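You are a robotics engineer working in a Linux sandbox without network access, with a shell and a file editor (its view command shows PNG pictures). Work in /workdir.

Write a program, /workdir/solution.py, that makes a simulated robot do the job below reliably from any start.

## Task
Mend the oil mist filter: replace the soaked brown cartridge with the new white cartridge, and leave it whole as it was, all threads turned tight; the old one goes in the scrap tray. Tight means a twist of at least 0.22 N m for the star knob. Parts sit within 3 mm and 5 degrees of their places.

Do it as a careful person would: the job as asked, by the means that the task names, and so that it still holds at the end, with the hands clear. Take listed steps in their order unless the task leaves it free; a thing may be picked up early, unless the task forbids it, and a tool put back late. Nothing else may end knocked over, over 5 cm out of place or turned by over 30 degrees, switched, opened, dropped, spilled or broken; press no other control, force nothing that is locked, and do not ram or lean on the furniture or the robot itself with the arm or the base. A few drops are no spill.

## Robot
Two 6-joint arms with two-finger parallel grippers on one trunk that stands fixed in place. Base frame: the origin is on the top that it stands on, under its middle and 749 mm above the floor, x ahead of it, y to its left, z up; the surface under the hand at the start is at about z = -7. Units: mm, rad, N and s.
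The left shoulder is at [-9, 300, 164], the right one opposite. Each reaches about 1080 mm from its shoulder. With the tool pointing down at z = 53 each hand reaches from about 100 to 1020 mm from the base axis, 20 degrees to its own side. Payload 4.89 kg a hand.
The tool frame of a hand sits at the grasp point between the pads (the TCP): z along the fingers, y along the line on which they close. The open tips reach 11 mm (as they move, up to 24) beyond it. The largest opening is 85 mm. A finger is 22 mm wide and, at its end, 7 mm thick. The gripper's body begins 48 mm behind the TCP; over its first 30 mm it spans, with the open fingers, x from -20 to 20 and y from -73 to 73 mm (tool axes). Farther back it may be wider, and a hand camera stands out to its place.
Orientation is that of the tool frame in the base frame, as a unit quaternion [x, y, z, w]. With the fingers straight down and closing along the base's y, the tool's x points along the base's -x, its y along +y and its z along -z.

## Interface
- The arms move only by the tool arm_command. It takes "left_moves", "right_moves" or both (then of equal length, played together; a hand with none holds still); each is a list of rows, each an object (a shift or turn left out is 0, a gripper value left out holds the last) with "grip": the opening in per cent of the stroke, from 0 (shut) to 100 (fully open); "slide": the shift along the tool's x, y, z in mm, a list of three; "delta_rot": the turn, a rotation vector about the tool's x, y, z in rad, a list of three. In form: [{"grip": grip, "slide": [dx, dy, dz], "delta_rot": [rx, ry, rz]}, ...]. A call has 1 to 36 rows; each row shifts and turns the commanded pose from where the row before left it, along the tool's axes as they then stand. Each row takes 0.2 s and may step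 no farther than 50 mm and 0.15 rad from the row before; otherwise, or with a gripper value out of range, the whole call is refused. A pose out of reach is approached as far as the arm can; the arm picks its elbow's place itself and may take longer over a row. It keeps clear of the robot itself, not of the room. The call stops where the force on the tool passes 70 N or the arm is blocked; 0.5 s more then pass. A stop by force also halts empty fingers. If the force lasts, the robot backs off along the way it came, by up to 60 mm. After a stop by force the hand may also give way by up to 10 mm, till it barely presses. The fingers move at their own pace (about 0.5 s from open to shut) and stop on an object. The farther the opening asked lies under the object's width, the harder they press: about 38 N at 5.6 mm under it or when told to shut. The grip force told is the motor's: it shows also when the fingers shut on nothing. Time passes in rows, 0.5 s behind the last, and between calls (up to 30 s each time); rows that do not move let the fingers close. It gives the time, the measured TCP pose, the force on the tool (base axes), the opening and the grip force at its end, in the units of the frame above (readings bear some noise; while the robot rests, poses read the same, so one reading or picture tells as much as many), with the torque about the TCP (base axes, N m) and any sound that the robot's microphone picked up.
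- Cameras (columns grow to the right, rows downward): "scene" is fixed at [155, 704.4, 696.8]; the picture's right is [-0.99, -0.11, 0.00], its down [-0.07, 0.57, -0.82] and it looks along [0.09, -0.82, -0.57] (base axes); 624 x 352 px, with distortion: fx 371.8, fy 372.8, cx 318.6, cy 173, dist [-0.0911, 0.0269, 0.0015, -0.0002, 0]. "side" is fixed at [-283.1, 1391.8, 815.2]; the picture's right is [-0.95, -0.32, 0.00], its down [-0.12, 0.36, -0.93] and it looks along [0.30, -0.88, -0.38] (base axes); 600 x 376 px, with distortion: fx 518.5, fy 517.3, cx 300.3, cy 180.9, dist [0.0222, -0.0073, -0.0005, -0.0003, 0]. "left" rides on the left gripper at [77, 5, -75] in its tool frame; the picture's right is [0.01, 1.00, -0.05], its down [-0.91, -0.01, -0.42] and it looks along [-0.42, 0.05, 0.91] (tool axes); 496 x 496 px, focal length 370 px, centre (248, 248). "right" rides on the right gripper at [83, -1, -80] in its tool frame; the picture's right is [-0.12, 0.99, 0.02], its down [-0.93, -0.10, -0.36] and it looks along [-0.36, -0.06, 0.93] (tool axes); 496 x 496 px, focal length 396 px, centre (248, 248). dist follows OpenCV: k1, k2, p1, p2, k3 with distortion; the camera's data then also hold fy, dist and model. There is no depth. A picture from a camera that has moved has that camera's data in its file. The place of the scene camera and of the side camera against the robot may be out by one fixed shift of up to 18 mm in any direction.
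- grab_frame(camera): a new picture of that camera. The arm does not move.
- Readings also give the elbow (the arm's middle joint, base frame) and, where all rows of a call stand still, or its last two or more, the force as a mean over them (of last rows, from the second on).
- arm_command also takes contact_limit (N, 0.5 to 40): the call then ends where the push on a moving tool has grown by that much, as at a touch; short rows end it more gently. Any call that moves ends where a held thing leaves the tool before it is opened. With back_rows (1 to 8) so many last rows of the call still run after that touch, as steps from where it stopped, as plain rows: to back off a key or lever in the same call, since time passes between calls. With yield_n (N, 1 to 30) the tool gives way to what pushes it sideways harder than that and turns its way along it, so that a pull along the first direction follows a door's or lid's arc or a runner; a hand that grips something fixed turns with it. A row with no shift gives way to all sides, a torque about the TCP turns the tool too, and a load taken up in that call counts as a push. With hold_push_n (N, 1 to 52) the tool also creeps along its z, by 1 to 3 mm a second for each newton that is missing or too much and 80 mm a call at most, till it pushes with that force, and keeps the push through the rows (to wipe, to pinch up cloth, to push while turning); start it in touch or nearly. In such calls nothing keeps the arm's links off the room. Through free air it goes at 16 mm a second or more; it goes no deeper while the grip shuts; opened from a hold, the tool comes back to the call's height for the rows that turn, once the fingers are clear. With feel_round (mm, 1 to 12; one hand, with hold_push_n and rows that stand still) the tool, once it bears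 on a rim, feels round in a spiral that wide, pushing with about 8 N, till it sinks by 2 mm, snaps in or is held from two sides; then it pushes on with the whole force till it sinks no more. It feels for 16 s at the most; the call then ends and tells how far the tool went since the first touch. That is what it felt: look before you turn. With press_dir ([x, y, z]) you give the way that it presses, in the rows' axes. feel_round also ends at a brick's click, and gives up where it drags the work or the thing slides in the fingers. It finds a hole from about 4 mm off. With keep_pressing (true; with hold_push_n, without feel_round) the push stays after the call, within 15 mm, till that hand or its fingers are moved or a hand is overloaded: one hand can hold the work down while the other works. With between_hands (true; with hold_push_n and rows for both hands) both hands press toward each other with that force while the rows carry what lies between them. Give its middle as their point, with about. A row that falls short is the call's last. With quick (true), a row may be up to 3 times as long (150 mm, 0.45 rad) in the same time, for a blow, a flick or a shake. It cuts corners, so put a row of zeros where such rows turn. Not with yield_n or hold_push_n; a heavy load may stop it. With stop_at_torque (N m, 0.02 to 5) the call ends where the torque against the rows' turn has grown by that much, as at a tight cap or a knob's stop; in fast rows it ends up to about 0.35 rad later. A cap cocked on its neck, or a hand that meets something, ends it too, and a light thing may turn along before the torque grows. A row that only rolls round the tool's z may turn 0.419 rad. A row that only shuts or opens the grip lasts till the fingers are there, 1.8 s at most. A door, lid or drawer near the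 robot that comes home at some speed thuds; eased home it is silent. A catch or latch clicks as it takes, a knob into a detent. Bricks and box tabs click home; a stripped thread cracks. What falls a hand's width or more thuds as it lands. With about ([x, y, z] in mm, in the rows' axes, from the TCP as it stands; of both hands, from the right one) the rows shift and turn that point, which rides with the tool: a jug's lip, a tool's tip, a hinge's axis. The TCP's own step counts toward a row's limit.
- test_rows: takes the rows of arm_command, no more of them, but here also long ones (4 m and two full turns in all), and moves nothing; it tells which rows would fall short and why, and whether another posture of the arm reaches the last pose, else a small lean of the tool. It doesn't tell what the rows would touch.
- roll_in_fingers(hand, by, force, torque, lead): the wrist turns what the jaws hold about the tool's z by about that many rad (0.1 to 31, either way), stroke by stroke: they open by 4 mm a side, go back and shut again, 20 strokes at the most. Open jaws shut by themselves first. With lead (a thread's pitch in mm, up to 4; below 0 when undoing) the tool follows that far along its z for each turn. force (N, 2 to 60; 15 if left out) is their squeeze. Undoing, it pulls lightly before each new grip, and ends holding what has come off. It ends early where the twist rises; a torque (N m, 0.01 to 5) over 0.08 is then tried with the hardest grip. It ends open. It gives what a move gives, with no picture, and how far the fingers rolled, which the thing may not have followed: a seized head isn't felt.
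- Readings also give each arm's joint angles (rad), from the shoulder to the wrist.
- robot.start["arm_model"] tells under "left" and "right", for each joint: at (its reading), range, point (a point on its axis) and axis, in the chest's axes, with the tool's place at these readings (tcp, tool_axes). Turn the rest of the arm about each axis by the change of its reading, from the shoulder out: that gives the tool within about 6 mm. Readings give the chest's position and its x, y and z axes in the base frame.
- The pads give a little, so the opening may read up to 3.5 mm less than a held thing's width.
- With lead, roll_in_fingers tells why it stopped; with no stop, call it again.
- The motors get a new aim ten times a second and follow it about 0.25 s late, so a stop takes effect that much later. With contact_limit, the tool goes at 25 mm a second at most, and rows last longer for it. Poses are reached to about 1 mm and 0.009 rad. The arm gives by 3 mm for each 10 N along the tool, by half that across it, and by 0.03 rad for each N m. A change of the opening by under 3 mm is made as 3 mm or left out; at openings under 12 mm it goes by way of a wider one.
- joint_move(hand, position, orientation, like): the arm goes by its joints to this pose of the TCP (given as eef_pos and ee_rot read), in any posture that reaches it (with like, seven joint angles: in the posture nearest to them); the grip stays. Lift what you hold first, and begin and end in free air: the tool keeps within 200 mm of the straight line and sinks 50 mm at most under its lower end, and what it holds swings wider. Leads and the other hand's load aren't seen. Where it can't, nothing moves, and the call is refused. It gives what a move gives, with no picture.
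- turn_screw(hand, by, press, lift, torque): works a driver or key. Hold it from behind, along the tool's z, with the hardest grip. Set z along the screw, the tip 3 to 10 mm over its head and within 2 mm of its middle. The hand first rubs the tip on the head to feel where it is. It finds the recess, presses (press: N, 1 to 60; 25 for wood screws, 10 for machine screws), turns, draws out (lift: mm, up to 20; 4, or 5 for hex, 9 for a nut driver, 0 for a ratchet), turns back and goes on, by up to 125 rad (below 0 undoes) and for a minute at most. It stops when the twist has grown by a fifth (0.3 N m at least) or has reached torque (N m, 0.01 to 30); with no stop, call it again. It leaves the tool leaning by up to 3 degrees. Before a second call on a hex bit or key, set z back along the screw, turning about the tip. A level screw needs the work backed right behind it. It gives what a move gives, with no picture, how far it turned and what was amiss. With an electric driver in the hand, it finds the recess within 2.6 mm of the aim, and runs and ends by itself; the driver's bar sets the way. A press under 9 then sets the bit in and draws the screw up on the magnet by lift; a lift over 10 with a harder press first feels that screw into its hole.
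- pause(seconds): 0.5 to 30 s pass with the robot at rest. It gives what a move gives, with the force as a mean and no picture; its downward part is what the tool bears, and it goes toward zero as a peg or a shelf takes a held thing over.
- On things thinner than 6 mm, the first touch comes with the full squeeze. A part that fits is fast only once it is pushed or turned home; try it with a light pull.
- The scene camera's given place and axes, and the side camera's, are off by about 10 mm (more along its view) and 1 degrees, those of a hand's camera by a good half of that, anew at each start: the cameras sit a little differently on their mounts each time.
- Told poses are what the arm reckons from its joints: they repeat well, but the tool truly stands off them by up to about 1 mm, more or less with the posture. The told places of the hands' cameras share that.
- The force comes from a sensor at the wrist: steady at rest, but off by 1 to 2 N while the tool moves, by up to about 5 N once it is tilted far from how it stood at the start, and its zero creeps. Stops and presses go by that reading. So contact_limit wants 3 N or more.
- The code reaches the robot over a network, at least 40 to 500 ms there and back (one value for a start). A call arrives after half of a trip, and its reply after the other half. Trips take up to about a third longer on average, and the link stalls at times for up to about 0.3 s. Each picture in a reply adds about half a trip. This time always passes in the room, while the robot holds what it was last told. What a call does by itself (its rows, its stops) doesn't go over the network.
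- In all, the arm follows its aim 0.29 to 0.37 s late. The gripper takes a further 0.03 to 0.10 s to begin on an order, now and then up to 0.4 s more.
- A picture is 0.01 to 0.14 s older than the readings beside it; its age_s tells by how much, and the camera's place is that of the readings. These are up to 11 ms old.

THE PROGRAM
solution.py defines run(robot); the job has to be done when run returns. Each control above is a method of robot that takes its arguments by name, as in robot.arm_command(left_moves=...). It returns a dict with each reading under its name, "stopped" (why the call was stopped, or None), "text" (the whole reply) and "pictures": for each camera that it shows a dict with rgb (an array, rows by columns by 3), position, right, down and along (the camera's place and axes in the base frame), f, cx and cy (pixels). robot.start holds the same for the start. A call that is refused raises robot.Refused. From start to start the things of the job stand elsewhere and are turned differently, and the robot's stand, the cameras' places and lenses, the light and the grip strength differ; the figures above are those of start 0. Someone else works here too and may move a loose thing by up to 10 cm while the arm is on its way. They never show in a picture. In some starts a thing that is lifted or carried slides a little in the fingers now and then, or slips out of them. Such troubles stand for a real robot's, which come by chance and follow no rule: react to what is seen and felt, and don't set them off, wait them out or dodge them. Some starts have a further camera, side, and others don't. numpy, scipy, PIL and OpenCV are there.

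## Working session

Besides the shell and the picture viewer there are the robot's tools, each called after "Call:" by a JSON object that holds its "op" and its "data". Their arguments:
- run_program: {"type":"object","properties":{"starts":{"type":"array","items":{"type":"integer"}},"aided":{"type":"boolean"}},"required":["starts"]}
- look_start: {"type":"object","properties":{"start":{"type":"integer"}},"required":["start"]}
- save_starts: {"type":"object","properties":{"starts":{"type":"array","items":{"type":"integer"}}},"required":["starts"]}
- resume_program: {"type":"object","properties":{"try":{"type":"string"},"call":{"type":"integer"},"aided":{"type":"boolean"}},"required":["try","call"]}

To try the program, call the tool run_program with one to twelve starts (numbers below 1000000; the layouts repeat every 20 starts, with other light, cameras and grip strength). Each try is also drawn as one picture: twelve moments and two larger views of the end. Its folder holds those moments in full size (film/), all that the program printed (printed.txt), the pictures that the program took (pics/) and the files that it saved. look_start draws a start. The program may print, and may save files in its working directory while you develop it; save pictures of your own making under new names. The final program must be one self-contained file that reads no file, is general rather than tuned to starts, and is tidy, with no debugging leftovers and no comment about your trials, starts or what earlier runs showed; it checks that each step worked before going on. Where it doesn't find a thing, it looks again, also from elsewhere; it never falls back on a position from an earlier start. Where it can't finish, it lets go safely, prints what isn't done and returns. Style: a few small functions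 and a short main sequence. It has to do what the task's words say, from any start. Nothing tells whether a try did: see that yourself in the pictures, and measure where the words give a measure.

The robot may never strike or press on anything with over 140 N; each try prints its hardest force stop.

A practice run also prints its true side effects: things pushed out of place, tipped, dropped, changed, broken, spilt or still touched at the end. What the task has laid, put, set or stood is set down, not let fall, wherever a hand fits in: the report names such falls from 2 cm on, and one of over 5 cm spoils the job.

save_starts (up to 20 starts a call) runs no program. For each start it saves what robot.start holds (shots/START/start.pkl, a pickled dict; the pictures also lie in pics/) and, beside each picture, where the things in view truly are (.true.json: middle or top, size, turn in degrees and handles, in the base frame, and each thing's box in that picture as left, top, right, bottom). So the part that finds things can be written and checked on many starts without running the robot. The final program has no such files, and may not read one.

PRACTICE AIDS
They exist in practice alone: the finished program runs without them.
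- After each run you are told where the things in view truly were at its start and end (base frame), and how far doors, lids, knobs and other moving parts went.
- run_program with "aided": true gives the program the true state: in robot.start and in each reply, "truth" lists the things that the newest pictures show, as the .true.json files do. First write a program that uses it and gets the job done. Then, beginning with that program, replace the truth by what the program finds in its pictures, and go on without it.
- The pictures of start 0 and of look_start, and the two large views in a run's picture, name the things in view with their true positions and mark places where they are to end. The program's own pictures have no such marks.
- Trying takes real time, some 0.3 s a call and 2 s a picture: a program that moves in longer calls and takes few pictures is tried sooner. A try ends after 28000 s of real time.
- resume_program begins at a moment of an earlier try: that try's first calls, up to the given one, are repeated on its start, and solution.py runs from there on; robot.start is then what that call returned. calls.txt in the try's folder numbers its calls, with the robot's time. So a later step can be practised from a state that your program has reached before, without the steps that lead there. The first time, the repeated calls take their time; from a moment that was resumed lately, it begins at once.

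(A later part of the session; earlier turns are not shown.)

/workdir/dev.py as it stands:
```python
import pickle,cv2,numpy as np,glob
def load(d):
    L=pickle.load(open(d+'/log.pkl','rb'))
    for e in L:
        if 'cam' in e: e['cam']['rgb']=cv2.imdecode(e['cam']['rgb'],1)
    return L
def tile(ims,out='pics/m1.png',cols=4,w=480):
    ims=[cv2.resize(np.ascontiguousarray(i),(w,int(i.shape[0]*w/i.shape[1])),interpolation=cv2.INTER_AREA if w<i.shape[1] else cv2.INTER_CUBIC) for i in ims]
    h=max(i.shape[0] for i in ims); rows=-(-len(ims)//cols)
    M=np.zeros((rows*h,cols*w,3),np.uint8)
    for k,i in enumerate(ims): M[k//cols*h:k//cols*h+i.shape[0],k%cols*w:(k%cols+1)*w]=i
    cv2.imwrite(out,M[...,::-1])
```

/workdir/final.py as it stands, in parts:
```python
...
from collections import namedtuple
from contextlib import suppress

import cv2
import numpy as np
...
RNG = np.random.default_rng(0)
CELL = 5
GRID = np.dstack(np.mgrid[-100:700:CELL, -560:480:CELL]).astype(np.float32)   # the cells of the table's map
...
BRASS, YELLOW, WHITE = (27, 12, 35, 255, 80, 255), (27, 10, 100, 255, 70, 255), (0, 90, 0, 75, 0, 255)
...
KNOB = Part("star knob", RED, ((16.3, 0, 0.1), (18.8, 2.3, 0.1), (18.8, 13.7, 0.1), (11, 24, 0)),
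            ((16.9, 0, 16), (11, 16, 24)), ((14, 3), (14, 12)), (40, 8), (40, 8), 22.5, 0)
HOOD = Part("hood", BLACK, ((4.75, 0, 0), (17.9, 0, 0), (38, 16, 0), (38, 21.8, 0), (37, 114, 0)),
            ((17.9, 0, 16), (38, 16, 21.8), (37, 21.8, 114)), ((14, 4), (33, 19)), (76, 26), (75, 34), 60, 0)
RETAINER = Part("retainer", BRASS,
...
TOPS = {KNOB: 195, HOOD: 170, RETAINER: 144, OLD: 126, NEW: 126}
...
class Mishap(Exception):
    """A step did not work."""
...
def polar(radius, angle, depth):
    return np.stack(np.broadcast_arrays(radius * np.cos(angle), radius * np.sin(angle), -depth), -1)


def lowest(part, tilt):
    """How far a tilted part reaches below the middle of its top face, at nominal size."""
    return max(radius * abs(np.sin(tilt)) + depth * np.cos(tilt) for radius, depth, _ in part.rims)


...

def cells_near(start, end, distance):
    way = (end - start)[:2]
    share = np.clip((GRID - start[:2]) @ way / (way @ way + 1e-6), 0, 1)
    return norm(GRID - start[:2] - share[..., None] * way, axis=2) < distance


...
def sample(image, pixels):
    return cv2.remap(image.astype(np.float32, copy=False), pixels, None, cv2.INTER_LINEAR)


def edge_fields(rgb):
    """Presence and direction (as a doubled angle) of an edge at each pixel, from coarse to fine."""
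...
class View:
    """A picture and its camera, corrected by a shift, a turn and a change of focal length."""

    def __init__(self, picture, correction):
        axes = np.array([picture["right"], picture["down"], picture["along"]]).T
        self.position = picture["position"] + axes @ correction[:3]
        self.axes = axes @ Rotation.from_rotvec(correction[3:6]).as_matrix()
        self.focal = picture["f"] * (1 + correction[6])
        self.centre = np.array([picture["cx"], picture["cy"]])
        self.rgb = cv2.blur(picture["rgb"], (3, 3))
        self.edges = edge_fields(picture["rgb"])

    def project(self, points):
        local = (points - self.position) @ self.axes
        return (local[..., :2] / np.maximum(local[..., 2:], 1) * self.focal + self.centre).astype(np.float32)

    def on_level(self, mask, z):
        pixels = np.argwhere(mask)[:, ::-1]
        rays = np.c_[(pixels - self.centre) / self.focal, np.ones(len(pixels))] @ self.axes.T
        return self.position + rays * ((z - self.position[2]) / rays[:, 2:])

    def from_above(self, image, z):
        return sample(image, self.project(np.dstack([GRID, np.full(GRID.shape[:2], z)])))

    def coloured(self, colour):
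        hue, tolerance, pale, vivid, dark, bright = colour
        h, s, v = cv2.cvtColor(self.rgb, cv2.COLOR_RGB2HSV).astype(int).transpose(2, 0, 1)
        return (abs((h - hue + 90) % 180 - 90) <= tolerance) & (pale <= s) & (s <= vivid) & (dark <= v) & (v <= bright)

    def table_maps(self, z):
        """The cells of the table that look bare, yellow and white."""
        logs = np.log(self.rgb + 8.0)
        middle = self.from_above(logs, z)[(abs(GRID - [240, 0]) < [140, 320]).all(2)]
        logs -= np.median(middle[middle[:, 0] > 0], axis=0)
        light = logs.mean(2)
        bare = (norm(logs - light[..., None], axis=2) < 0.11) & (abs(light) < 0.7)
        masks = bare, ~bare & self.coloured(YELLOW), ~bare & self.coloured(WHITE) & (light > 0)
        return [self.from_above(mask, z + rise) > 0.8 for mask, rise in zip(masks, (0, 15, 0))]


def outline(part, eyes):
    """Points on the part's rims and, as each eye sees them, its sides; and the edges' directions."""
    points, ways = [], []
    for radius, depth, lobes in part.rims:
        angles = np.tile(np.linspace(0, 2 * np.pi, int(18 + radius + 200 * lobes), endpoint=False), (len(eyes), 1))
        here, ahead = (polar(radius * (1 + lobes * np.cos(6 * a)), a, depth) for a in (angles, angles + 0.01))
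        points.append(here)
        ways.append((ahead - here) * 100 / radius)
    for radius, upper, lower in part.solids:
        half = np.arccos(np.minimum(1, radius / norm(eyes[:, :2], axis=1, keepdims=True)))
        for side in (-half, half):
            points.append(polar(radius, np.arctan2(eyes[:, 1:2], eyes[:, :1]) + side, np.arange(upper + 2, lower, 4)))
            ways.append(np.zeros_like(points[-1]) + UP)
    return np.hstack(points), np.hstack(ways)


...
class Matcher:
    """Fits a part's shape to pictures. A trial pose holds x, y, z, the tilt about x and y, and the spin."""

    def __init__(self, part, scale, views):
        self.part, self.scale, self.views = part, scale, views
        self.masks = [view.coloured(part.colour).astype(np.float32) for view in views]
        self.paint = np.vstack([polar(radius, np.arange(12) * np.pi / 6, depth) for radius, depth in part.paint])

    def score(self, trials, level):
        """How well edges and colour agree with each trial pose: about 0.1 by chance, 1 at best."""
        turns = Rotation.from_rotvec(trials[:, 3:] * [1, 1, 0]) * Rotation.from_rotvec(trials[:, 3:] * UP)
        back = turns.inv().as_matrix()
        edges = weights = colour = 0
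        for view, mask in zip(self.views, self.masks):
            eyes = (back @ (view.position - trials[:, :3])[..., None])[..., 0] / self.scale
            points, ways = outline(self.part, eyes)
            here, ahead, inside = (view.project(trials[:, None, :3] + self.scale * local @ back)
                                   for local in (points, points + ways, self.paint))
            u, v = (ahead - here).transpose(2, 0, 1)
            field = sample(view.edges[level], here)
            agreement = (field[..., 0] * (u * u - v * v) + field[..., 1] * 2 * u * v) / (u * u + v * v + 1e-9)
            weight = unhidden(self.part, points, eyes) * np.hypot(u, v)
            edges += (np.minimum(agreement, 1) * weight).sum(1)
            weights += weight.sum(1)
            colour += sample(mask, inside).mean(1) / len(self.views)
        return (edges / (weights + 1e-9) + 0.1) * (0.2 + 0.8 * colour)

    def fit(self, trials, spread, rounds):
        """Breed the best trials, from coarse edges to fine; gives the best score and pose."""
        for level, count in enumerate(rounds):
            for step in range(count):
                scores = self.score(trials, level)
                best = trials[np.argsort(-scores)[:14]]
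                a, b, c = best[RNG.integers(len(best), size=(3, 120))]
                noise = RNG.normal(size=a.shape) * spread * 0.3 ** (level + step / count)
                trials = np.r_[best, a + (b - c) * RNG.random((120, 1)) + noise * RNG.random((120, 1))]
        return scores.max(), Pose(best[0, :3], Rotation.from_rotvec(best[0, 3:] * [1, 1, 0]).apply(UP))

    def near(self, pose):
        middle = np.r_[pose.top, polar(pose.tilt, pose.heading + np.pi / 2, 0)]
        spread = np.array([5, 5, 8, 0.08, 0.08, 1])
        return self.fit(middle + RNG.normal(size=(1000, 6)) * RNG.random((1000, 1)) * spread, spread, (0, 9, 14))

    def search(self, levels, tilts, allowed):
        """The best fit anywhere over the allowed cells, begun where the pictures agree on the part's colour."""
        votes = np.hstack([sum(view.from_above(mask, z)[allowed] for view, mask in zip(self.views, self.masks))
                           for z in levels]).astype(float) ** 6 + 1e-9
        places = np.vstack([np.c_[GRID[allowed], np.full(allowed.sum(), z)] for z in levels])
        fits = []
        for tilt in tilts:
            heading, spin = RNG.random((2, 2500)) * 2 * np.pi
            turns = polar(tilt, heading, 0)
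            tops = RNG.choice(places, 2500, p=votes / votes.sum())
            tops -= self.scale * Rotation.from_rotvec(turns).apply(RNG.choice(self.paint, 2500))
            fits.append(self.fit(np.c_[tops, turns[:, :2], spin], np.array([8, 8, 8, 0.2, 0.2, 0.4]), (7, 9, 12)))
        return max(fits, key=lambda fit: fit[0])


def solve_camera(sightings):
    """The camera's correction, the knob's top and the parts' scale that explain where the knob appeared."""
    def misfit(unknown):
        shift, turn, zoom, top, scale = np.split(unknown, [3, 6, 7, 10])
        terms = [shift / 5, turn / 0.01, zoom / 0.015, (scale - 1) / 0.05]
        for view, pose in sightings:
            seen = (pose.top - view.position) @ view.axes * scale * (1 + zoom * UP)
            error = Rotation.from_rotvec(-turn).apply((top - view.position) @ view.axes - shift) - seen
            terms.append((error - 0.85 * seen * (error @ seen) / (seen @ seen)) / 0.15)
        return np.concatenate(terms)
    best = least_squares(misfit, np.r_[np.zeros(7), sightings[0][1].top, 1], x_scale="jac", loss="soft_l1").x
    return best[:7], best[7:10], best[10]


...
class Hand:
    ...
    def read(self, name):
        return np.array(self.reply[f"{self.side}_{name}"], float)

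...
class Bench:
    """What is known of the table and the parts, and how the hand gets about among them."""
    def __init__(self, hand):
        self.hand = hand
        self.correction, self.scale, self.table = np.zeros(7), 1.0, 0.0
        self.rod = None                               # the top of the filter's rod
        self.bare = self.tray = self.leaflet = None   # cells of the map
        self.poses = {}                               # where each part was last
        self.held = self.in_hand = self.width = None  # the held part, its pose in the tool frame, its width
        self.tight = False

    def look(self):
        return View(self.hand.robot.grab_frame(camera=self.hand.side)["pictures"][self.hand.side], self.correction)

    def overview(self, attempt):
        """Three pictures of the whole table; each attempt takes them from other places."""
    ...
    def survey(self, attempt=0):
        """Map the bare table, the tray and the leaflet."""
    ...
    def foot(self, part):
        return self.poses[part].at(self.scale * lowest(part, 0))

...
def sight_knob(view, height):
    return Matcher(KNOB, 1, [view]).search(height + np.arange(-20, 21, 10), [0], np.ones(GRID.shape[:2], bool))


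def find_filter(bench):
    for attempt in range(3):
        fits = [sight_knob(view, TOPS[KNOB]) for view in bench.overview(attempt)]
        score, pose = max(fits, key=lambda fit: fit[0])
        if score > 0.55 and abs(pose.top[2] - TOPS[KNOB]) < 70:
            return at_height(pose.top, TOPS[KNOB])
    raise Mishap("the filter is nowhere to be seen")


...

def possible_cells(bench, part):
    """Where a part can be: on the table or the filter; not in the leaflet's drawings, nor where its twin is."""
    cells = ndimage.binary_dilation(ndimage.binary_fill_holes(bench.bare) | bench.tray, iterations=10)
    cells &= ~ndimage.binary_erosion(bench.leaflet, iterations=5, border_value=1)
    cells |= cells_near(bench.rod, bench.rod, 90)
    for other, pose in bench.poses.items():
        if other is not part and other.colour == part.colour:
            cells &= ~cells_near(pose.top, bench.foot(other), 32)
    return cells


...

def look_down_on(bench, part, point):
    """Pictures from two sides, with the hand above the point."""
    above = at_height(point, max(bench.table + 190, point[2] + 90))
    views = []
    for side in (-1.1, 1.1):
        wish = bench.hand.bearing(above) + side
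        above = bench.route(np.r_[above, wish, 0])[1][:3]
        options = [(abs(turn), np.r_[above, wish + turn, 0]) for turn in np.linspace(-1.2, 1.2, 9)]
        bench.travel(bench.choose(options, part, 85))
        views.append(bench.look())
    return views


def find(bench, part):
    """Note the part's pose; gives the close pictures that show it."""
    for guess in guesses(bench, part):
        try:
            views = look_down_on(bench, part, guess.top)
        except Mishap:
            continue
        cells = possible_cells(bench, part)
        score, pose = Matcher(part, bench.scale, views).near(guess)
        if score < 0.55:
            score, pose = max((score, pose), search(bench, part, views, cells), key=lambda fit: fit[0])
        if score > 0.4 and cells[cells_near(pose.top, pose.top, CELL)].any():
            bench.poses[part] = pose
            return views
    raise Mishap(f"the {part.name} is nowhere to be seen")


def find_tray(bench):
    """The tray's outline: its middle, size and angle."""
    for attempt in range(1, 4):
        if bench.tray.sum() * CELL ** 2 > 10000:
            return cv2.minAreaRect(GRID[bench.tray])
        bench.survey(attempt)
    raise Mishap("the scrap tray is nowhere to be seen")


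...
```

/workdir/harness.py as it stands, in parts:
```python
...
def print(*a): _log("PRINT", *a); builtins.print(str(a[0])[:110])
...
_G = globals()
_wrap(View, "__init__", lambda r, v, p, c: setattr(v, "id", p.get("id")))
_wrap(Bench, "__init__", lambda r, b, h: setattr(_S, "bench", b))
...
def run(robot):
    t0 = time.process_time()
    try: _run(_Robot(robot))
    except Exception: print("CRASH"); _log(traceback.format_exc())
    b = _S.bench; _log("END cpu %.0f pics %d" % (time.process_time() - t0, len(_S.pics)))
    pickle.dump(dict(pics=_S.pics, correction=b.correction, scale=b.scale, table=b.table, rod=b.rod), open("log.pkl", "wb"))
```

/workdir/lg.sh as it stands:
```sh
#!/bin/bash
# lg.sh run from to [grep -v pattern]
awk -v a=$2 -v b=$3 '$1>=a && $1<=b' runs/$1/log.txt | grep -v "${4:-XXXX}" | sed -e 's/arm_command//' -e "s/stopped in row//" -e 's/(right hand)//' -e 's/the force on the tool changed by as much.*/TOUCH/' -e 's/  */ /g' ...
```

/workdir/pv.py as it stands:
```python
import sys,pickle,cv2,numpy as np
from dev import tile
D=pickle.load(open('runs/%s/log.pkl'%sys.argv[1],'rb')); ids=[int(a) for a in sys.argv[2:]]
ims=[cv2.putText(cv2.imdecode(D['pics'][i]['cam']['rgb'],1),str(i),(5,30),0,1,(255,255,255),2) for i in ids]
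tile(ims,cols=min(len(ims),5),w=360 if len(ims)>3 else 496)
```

```bash
cd /workdir && ./lg.sh 017_start3 149 260 "stops so far" | grep "near\|search"; grep -h "near retainer" runs/017_*/log.txt | awk '{print $0}' | grep -v "tilt 180" | sed 's/  */ /g' | cut -c1-100 | awk 'NR%2==0' | head -30; ./lg.sh 017_start5 120 170 "near\|search";  ./lg.sh 017_start5 366 410 | cut -c1-130
```

```text
 155 325 near retainer [33, 34] 0.50 [256.9 -78. 147. ] tilt 1.6 err [0.6 -0. -0.4] tilt 0
 155 325 search retainer [33, 34] 0.53 [255.1 -78.3 115.2] tilt 175.7 err [-0.2 -0.2 -13.5] tilt 0
 184 372 near retainer [38, 39] 0.15 [258.2 -144.6 100.2] tilt 1.1 err [176.4 177.5 84.9] tilt 180
 184 372 search retainer [38, 39] 0.51 [174.6 -96.1 31.2] tilt 86.3 err [101.8 227.2 24.6] tilt 180
 211 418 near retainer [43, 44] 0.37 [174.3 -97.8 28.1] tilt 85.8 err [101.5 225.5 21.5] tilt 180
 211 418 search retainer [43, 44] 0.44 [168.8 -81.6 -17.6] tilt 85.9 err [96. 241.7 -24.2] tilt 180
 231 452 near retainer [48, 49] 0.47 [170.3 -79.9 -21.8] tilt 90.9 err [97.6 243.5 -27.6] tilt 180
 231 452 search retainer [48, 49] 0.44 [168. -108.6 12. ] tilt 109.6 err [94.7 214.6 9.1] tilt 180
 252 487 near retainer [53, 54] 0.48 [170.4 -79.9 -22.5] tilt 90.3 err [97.7 243.4 -28.4] tilt 180
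 252 487 search retainer [53, 54] 0.50 [249. -164.8 0.6] tilt 90.8 err [165.7 166.5 -5.3] tilt 180
 161 352 near retainer [35] 0.65 [ 223.2 -114.3 143.9] tilt 0.4 err [ 0.3 -0.4 0.5] tilt 0
 185 404 near retainer [39, 40] 0.74 [131.1 105.4 13.1] tilt 0.7 err [1.2 0.3 1.7] tilt 0
 269 573 near retainer [59] 0.72 [130.6 104.8 11.5] tilt 0.3 err [ 0.5 -0.2 0.2] tilt 0
 297 627 near retainer [63, 64] 0.68 [ 223.7 -114. 143.1] tilt 0.2 err [ 0.7 -0. -0.2] tilt 0
 173 374 near retainer [35] 0.63 [315.8 -66.9 150.5] tilt 0.4 err [-0.2 0. 0.1] tilt 0
 197 421 near retainer [39, 40] 0.80 [295.3 120.9 18.6] tilt 0.0 err [-0.7 -0. 0.2] tilt 0
 279 582 near retainer [59] 0.81 [295.5 120.8 18.7] tilt 0.7 err [-0.6 -0.3 0.3] tilt 0
 305 630 near retainer [63, 64] 0.67 [316. -66.7 150.2] tilt 0.1 err [ 0. 0.3 -0.2] tilt 0
 158 323 near retainer [35] 0.62 [329.8 -98.6 149.3] tilt 0.7 err [-0.2 0.3 -0.3] tilt 0
 177 353 near retainer [39, 40] 0.66 [330. -99.1 149.3] tilt 0.2 err [ 0. -0.1 -0.3] tilt 0
 180 357 near retainer [39, 40, 41] 0.64 [330. -98.9 149.3] tilt 0.6 err [ 0. -0. -0.3] tilt 0
 309 592 near retainer [69, 70] 0.79 [330. 54.4 15. ] tilt 0.1 err [-0. 0.4 0.4] tilt 0
 312 596 near retainer [69, 70, 71] 0.79 [330. 54.5 14.9] tilt 0.4 err [-0. 0.4 0.4] tilt 0
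 163 404 near retainer [33, 34] 0.68 [ 293.2 -170.9 130.9] tilt 0.3 err [0.2 0. 0.4] tilt 0
 166 408 near retainer [33, 34, 35] 0.64 [ 293.2 -170.9 131. ] tilt 0.5 err [0.3 0.1 0.6] tilt 0
 292 692 near retainer [63, 64] 0.78 [189.3 89.9 11.4] tilt 0.2 err [ 0.3 -0. 1. ] tilt 0
 295 697 near retainer [63, 64, 65] 0.77 [189.4 89.9 11.2] tilt 0.7 err [ 0.3 -0.1 0.8] tilt 0
 155 325 near retainer [33, 34] 0.50 [256.9 -78. 147. ] tilt 1.6 err [ 0.6 -0. -0.4] tilt 0
 202 438 near retainer [45] 0.59 [ 269.4 -138.2 133.2] tilt 0.6 err [-0.7 -0.1 -0.3] tilt 0
 230 489 near retainer [49, 50] 0.73 [ 301. -294.7 11.6] tilt 0.4 err [-0. 0.2 0. ] tilt 0
 318 672 near retainer [69] 0.73 [ 300.5 -294.8 12.3] tilt 1.0 err [-0.6 0.2 0.7] tilt 0
 347 724 near retainer [73, 74] 0.61 [ 269.8 -138.4 132.8] tilt 0.8 err [-0.2 -0.5 -0.8] tilt 0
 126 278 FOUND hood [269.3 -138.3 158.3] seat [-0.4 -0.3 -0.5] tilt 0.9 err [0.2 -0.5 -0.1] tilt 0
 127 278 choose hood [269.7 -138.4 133.5] yaw -0.06 lean 0.00 room [11. 12. 63. 156. 206.]
 132 291 PICKED hood w 73.2 [-0.3 0. -24.9] [0.4 -0.4 0.4]
 134 297 choose hood [130.1 -70.2 80.4] yaw 1.89 lean -0.00 room [46. 67. 67. 30. 140.]
 137 305 [130.1, -68.8, 149.1] w 0.0 F [-0.2, -1.0, -0.1] Tz 0.03 ['heard: thud', ' 8 : the held thing left the tool; the commanded pose is now the measured ']
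 137 305 PRINT Trying the hood again: 8 : the held thing left the tool; the commanded pose is now the measured one
 164 360 FOUND hood [327.1 -51.6 24.8] seat [57.4 86.4 -134. ] tilt 107.4 err [-0.6 -1.5 -0. ] tilt 106
 165 360 choose hood [353.5 -67.7 34.4] yaw -0.54 lean 0.50 room [-6. 3. 17. 97. 18.]
 380 781 near hood [81, 82] 0.09 [219.6 -107.9 133.6] tilt 31.9 err [281.7 -351. 56.5] tilt 90
 380 781 search hood [81, 82] 0.21 [283.9 -125.7 49.5] tilt 2.4 err [337.3 -398.4 -35.8] tilt 90
 386 798 search hood [83, 84, 85] 0.17 [335.7 -151.7 -2.9] tilt 81.0 err [337.4 -416.7 -42.4] tilt 90
 393 815 near hood [86, 87] 0.14 [335.9 -141.8 -11.4] tilt 91.8 err [336.9 -406.3 -40.8] tilt 90
 393 815 search hood [86, 87] 0.23 [415.7 -197.6 58.5] tilt 29.5 err [494.4 -456.2 -19.8] tilt 90
 393 815 search hood [83, 84, 85] 0.19 [254.4 -142.7 -34. ] tilt 167.1 err [321.4 -412. -12. ] tilt 90
 399 838 near hood [88, 89] 0.17 [250.7 -137. -38.4] tilt 173.8 err [311.5 -407. -15.3] tilt 90
 399 838 search hood [88, 89] 0.20 [264.3 -145.5 44.8] tilt 29.6 err [296.7 -431.1 -33.4] tilt 90
 399 838 search hood [83, 84, 85] 0.19 [470.8 68.6 -3.5] tilt 101.4 err [577.9 -213.6 -23.8] tilt 90
 405 862 near hood [90, 91] 0.19 [467.1 62.9 4.7] tilt 101.8 err [574.1 -219.6 -15.1] tilt 90
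 405 862 search hood [90, 91] 0.19 [465.9 59.1 7.4] tilt 100.3 err [573.4 -221.9 -13.8] tilt 90
 406 871 PRINT Stopped: the arm fell short of its aim. Not done: refit the hood; screw the knob tight; see that the old cartridge 
 408 873 END cpu 101 pics 92
```

```bash
cd /workdir && python pv.py 017_start3 33 34 38 39 53 40 41 42 45 46
```

```text
(no output)
```

View /workdir/pics/m1.png

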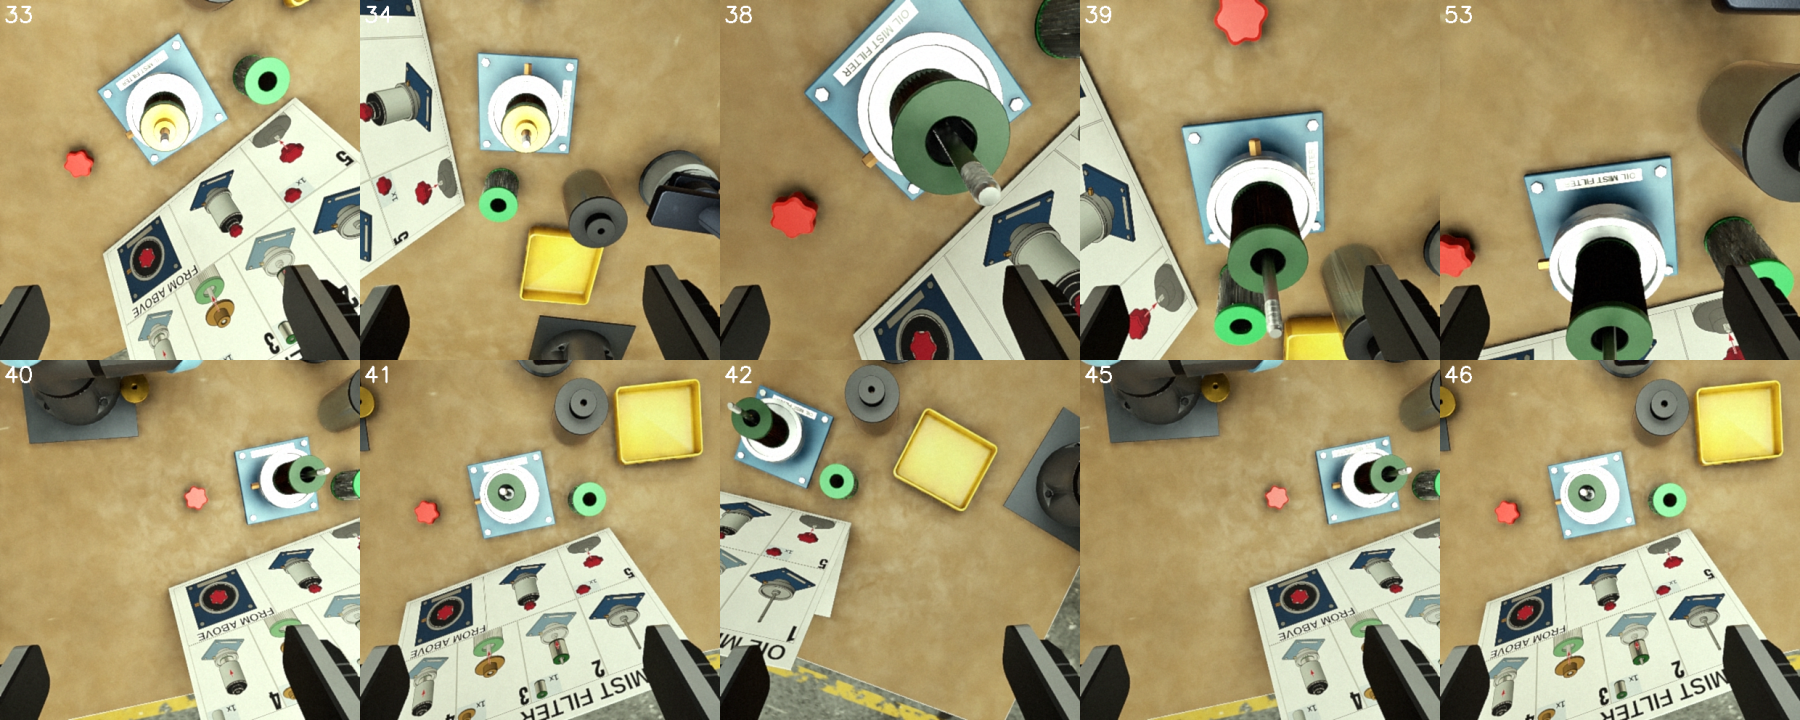

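```bash
cd /workdir && cat dev.py; nproc; python - <<'E'
import pickle,numpy as np,cv2
from dev import tile
ims=[]
for s in range(40):
    st=pickle.load(open(f'shots/{s}/start.pkl','rb'))
    ims.append(cv2.putText(np.ascontiguousarray(st['pictures']['right']['rgb']),str(s),(5,60),0,2,(255,255,255),4))
tile(ims,cols=10,w=180)
E
```

```text
import pickle,cv2,numpy as np,glob
def load(d):
    L=pickle.load(open(d+'/log.pkl','rb'))
    for e in L:
        if 'cam' in e: e['cam']['rgb']=cv2.imdecode(e['cam']['rgb'],1)
    return L
def tile(ims,out='pics/m1.png',cols=4,w=480):
    ims=[cv2.resize(np.ascontiguousarray(i),(w,int(i.shape[0]*w/i.shape[1])),interpolation=cv2.INTER_AREA if w<i.shape[1] else cv2.INTER_CUBIC) for i in ims]
    h=max(i.shape[0] for i in ims); rows=-(-len(ims)//cols)
    M=np.zeros((rows*h,cols*w,3),np.uint8)
    for k,i in enumerate(ims): M[k//cols*h:k//cols*h+i.shape[0],k%cols*w:(k%cols+1)*w]=i
    cv2.imwrite(out,M[...,::-1])
2
```

View /workdir/pics/m1.png

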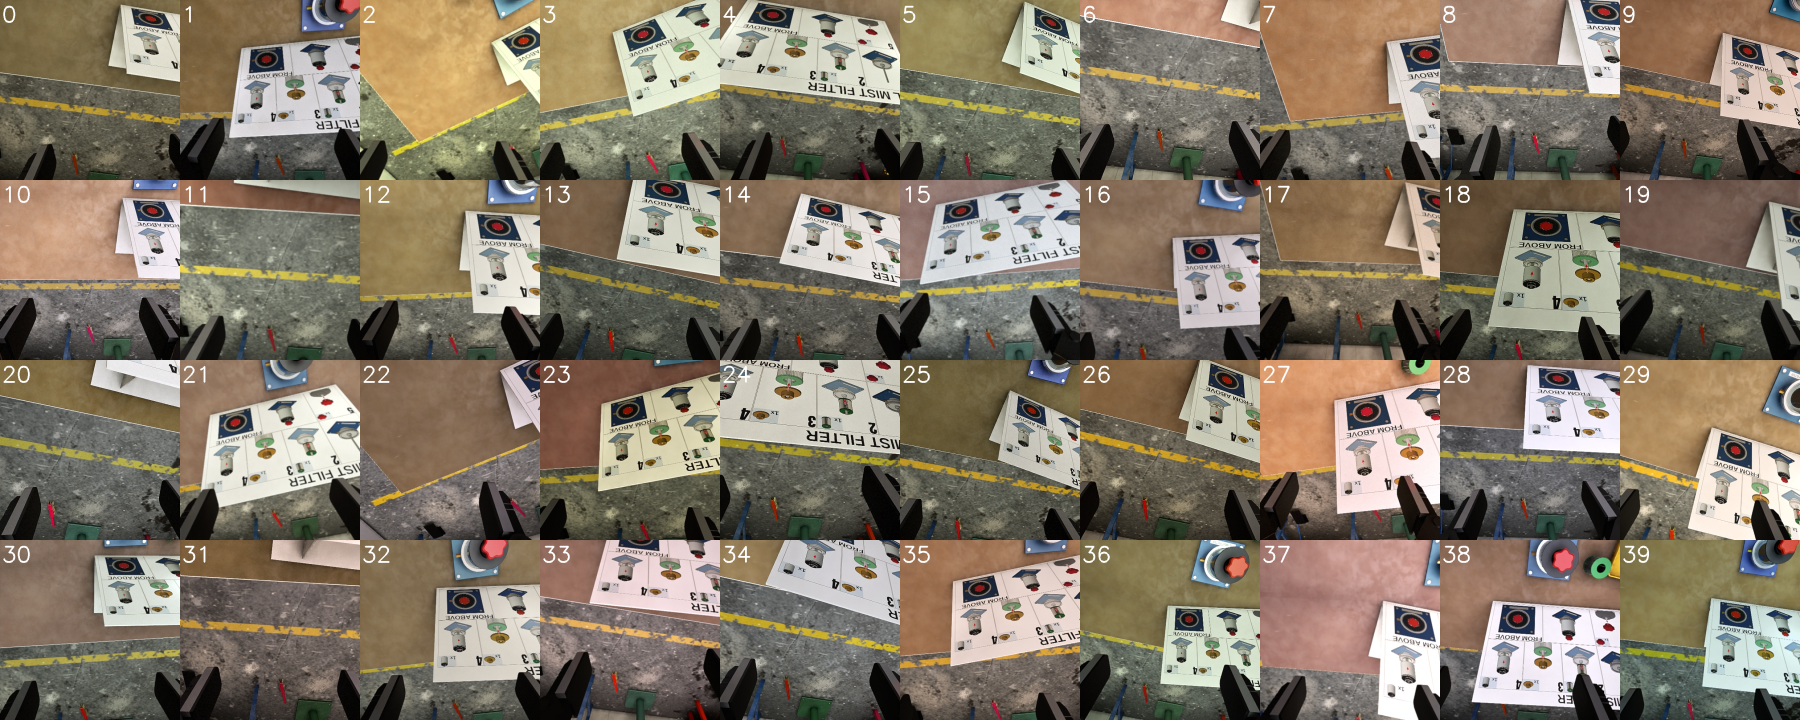

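```bash
cd /workdir && python - <<'E'
s=open('final.py').read()
def rep(a,b,n=1):
    global s
    assert s.count(a)==n,(s.count(a),a)
    s=s.replace(a,b)
def between(a,b,new):
    global s
    i=s.index(a); j=s.index(b,i); s=s[:i]+new+s[j:]
rep('(76, 26), (75, 34), 60, 0)','(76, 32), (75, 34), 60, 0)')
rep('''    def __init__(self, picture, correction):
''','''    def __init__(self, picture, correction, table_colour):
''')
rep('''        self.edges = edge_fields(picture["rgb"])
''','''        self.edges = edge_fields(picture["rgb"])
        contrast = np.log((self.rgb + 8.0) / (table_colour + 8.0))
        self.light = contrast.mean(2)
        self.bare = (norm(contrast - self.light[..., None], axis=2) < 0.11) & (abs(self.light) < 0.7)
''')
between('    def on_level(self','    def from_above','')
between('    def coloured(self','def outline(','''    def coloured(self, colour):
        """The pixels that have this colour and do not look like the table."""
        hue, tolerance, pale, vivid, dark, bright = colour
        h, s, v = cv2.cvtColor(self.rgb, cv2.COLOR_RGB2HSV).astype(int).transpose(2, 0, 1)
        return (~self.bare & (abs((h - hue + 90) % 180 - 90) <= tolerance)
                & (pale <= s) & (s <= vivid) & (dark <= v) & (v <= bright))

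    def table_maps(self, z):
        """The cells of the table that look bare, yellow and white."""
        masks = self.bare, self.coloured(YELLOW), self.coloured(WHITE) & (self.light > 0)
        return [self.from_above(mask, z + rise) > 0.8 for mask, rise in zip(masks, (0, 15, 0))]


''')
rep('''    def __init__(self, part, scale, views):
        self.part, self.scale, self.views = part, scale, views
''','''    def __init__(self, part, scale, views, possible=lambda trials: np.ones(len(trials), bool)):
        self.part, self.scale, self.views, self.possible = part, scale, views, possible
''')
rep('''scores = self.score(trials, level)
''','''scores = self.score(trials, level) * self.possible(trials)
''')
between('    def search(self, levels','def solve_camera','''    def search(self, levels, tilts):
        """The best fit anywhere, begun at those places on the levels where the pictures agree on the colour."""
        votes = np.ravel([sum(view.from_above(mask, z) for view, mask in zip(self.views, self.masks))
                          for z in levels]).astype(float) ** 4 + 1e-9
        places = np.reshape([grid_at(z) for z in levels], (-1, 3))
        fits = []
        for tilt in tilts:
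            heading, spin = RNG.random((2, 30000)) * 2 * np.pi
            turns = polar(tilt, heading, 0)
            tops = RNG.choice(places, len(turns), p=votes / votes.sum())
            tops -= self.scale * Rotation.from_rotvec(turns).apply(RNG.choice(self.paint, len(turns)))
            trials = np.c_[tops, turns[:, :2], spin]
            trials = trials[np.argsort(~self.possible(trials))[:2500]]
            fits.append(self.fit(trials, np.array([8, 8, 8, 0.2, 0.2, 0.4]), (7, 9, 12)))
        return max(fits, key=itemgetter(0))


''')
rep('''from contextlib import suppress
''','''from contextlib import suppress
from operator import itemgetter
''')
rep('''key=lambda fit: fit[0])
        if score > 0.55 and''','''key=itemgetter(0))
        if score > 0.55 and''')
rep('''self.project(np.dstack([GRID, np.full(GRID.shape[:2], z)])))''','''self.project(grid_at(z)))''')
rep('''def cells_near(''','''def grid_at(z):
    return np.dstack([GRID, np.full(GRID.shape[:2], z)])


def cells_near(''')
rep('''        self.correction, self.scale, self.table = np.zeros(7), 1.0, 0.0
''','''        self.correction, self.scale = np.zeros(7), 1.0
        self.table, self.table_colour = 0.0, np.zeros(3)
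''')
rep('''        return View(self.hand.robot.grab_frame(camera=self.hand.side)["pictures"][self.hand.side], self.correction)
''','''        picture = self.hand.robot.grab_frame(camera=self.hand.side)["pictures"][self.hand.side]
        return View(picture, self.correction, self.table_colour)
''')
rep('''np.arange(-20, 21, 10), [0], np.ones(GRID.shape[:2], bool))''','''np.arange(-20, 21, 10), [0])''')
rep('''        fits = [sight_knob(view, TOPS[KNOB]) for view in bench.overview(attempt)]
        score, pose = max(fits, key=itemgetter(0))
''','''        views = bench.overview(attempt)
        middle = np.vstack([view.from_above(view.rgb, 0)[(abs(GRID - [240, 0]) < [140, 320]).all(2)] for view in views])
        bench.table_colour = np.median(middle[middle.any(1)], axis=0)
        score, pose = max((sight_knob(view, TOPS[KNOB]) for view in views), key=itemgetter(0))
''')
between('def possible_cells','def look_down_on','''def matcher_for(bench, part, views, tried=()):
    """A matcher that looks only where the part can rest: not in the leaflet's drawings, nor where its twin is."""
    cells = ndimage.binary_dilation(ndimage.binary_fill_holes(bench.bare) | bench.tray, iterations=10)
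    cells &= ~ndimage.binary_erosion(bench.leaflet, iterations=5, border_value=1)
    cells |= cells_near(bench.rod, bench.rod, 90)
    for other, pose in bench.poses.items():
        if other is not part and other.colour == part.colour:
            cells &= ~cells_near(pose.top, bench.foot(other), 32)
    for pose in tried:
        cells &= ~cells_near(pose.top, pose.top, 70)

    def possible(trials):
        tilts, from_rod = norm(trials[:, 3:5], axis=1), norm(trials[:, :2] - bench.rod[:2], axis=1)
        gaps = trials[:, 2] - bench.scale * lowest(part, tilts) - bench.table
        inside = ndimage.map_coordinates(cells, (trials[:, :2] - GRID[0, 0]).T / CELL, order=0)
        return inside & (gaps > -8) & ((gaps < 20) | (from_rod < 70)) & ((tilts < 0.7) | (from_rod > 12))

    return Matcher(part, bench.scale, views, possible)


def search(bench, matcher):
    return matcher.search(np.arange(bench.table + 5, bench.rod[2] + 50, 10), np.linspace(0, np.pi, 5))


def guesses(bench, part):
    """Where to look for a part: where it was last, then wherever new overviews suggest."""
    if part in bench.poses:
        yield bench.poses[part]
    for attempt in range(3):
        views, tried = bench.survey(attempt), []
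        for _ in range(3):
            tried.append(search(bench, matcher_for(bench, part, views, tried))[1])
            yield tried[-1]


''')
between('def find(bench','def find_tray','''def find(bench, part):
    """Note the part's pose; gives the close pictures that show it. A weak match counts only where expected."""
    for guess in guesses(bench, part):
        with suppress(Mishap):
            matcher = matcher_for(bench, part, look_down_on(bench, part, guess.top))
            score, pose = matcher.near(guess)
            score += 0.15 * (norm(pose.top - guess.top) < 6)
            if score < 0.7:
                score, pose = max((score, pose), search(bench, matcher), key=itemgetter(0))
            if score > 0.52:
                bench.poses[part] = pose
                return matcher.views
    raise Mishap(f"the {part.name} is nowhere to be seen")


''')
rep('''    return max(radius * abs(np.sin(tilt)) + depth * np.cos(tilt) for radius, depth, _ in part.rims)''','''    return np.max([radius * abs(np.sin(tilt)) + depth * np.cos(tilt) for radius, depth, _ in part.rims], axis=0)''')
open('final.py','w').write(s)

h=open('harness.py').read()
h=h.replace('lambda r, v, p, c: setattr','lambda r, v, p, c, tc: setattr')
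h=h.replace('table=b.table, rod=b.rod)','table=b.table, rod=b.rod, tc=b.table_colour)')
open('harness.py','w').write(h)
E
cat > off.py <<'E'
import pickle,cv2,numpy as np,time
import final as F
np.set_printoptions(suppress=True,precision=1,linewidth=200)
class H: base=np.array([60,-420,0.])
def setup(run,ov):
    D=pickle.load(open('runs/%s/log.pkl'%run,'rb'))
    b=F.Bench(H); b.correction,b.scale,b.table,b.rod=D['correction'],D['scale'],D['table'],D['rod']
    def V(i):
        c=dict(D['pics'][i]['cam']); c['rgb']=cv2.imdecode(c['rgb'],1); return F.View(c,b.correction,b.table_colour)
    m=np.vstack([v.from_above(v.rgb,0)[(abs(F.GRID-[240,0])<[140,320]).all(2)] for v in map(V,(0,1,2))])
    b.table_colour=np.median(m[m.any(1)],axis=0)
    b.overview=lambda a:[V(i) for i in ov]; b.survey()
    return D,b,V
E
python - <<'E'
import sys; sys.path.insert(0,'/workdir')
from off import *
from dev import tile
D,b,V=setup('017_start3',(40,41,42))
for ids in ((33,34),(38,39),(43,44),(53,54),(40,41,42),(45,46,47)):
    t=time.time(); s,p=F.search(b,F.matcher_for(b,F.RETAINER,[V(i) for i in ids])); print(ids,'%.2f'%s,p.top,np.degrees(p.tilt).round(),'%.1fs'%(time.time()-t))
ims=[]
for run in ('017_start3','017_start5','017_start0','017_start1','017_start13'):
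    D,b,V=setup(run,(0,1,2))
    for i in (16,26,31,33,40):
        v=V(i); im=v.rgb.copy(); im[v.bare]=im[v.bare]//2+np.array([0,0,120],np.uint8); ims.append(im)
tile(ims,cols=5,w=300)
E
```

```text
(33, 34) 0.45 [256.7 -77.8 147.4] 1.0 4.3s
(38, 39) 0.20 [392.4 -65.9  47.7] 57.0 4.6s
(43, 44) 0.18 [116.1  39.8  35.1] 88.0 4.7s
(53, 54) 0.20 [191.5 142.3  22.6] 41.0 4.3s
(40, 41, 42) 0.36 [345.7  49.9  13.1] 97.0 6.2s
(45, 46, 47) 0.36 [357.5  54.2  17.2] 85.0 6.2s
```

View /workdir/pics/m1.png

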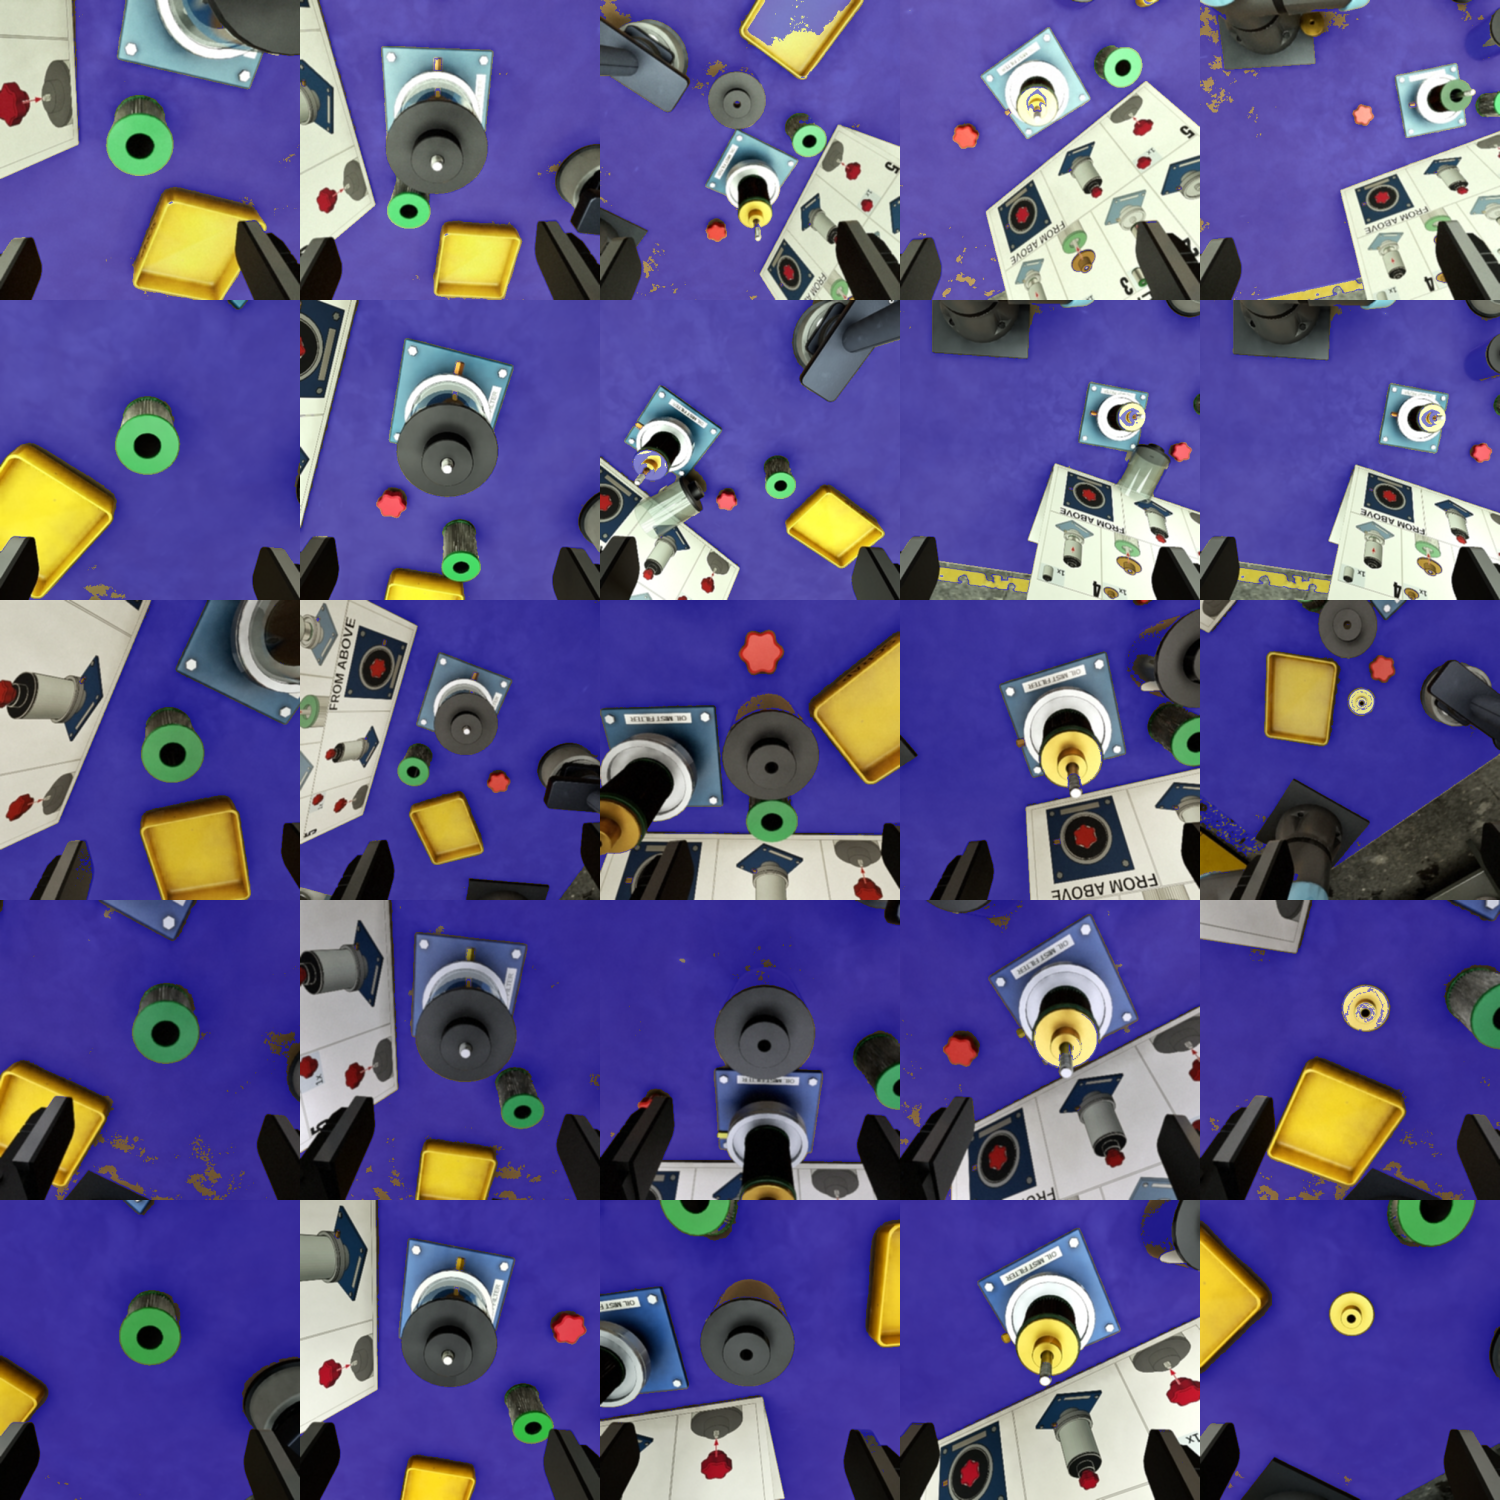

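```bash
cd /workdir && python - <<'E'
s=open('final.py').read()
def rep(a,b,n=1):
    global s
    assert s.count(a)==n,(s.count(a),a)
    s=s.replace(a,b)
rep('(abs(self.light) < 0.7)','(abs(self.light + 0.2) < 0.55)')
rep('''        edges = weights = colour = 0
''','''        edges = weights = colour = shares = 0
''')
rep('''            weights += weight.sum(1)
            colour += sample(mask, inside).mean(1) / len(self.views)
        return (edges / (weights + 1e-9) + 0.1) * (0.2 + 0.8 * colour)
''','''            share = 0.25 + 0.75 * (abs(inside - view.centre) < view.centre).all(2).mean(1)
            weights += weight.sum(1) * share
            colour += sample(mask, inside).mean(1)
            shares += share
        return (edges / (weights + 1e-9) + 0.1) * (0.2 + 0.8 * colour / shares)
''')
rep('''        votes = np.ravel([sum(view.from_above(mask, z) for view, mask in zip(self.views, self.masks))
                          for z in levels]).astype(float) ** 4 + 1e-9
''','''        votes = np.array([sum(view.from_above(mask, z) for view, mask in zip(self.views, self.masks))
                          for z in levels], float) ** 4 + 1e-9
        votes = np.ravel(votes / (ndimage.uniform_filter(votes.mean(0), 20) + 0.05))   # small patches count too
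''')
open('final.py','w').write(s)
E
python - <<'E'
import sys; sys.path.insert(0,'/workdir')
from off import *
D,b,V=setup('017_start3',(40,41,42))
for ids in ((33,34),(38,39),(40,41,42),(45,46,47),(50,51,52)):
  tried=[]
  for k in range(1+(len(ids)==3)):
    t=time.time(); s,p=F.search(b,F.matcher_for(b,F.RETAINER,[V(i) for i in ids],tried)); tried.append(p); print(ids,'%.2f'%s,p.top,np.degrees(p.tilt).round(),'%.1fs'%(time.time()-t))
for run in ('017_start3','017_start5','017_start0','017_start1','017_start13','017_start12'):
    D,b,V=setup(run,(0,1,2)); o=[]
    for i in range(0,len(D['pics']),6):
        v=V(i); c=np.log((v.rgb+8.)/(b.table_colour+8)); m=np.linalg.norm(c-v.light[...,None],axis=2)<0.11
        m=cv2.erode(m.astype(np.uint8),np.ones((15,15)))>0
        if m.any(): o.append(np.percentile(v.light[m],99.5))
    print(run,b.table_colour,'max light %.2f'%max(o), b.tray.sum()*25)
E
```

```text
(33, 34) 0.50 [256.7 -77.7 147.4] 1.0 4.5s
(38, 39) 0.39 [181.3 128.6  34. ] 39.0 4.1s
(40, 41, 42) 0.54 [104.5 220.4  21.2] 108.0 6.6s
(40, 41, 42) 0.50 [202.5 150.8  24.6] 85.0 6.9s
(45, 46, 47) 0.48 [ 97.8 214.5  11.9] 107.0 6.5s
(45, 46, 47) 0.47 [202.8 162.1  32.5] 85.0 6.6s
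(50, 51, 52) 0.53 [101.2 220.5  11.4] 108.0 6.2s
(50, 51, 52) 0.42 [216.9 162.9  29.8] 95.0 5.5s
017_start3 [177.9 157.4 106.8] max light 0.29 20400
017_start5 [161.  148.   96.3] max light 0.17 21325
017_start0 [112.2  98.9  66.2] max light 0.24 20050
017_start1 [121.3  98.9  67.1] max light 0.26 21475
017_start13 [125.8 103.8  79. ] max light 0.24 19825
017_start12 [145.6 126.2  84.6] max light 0.23 20075
```

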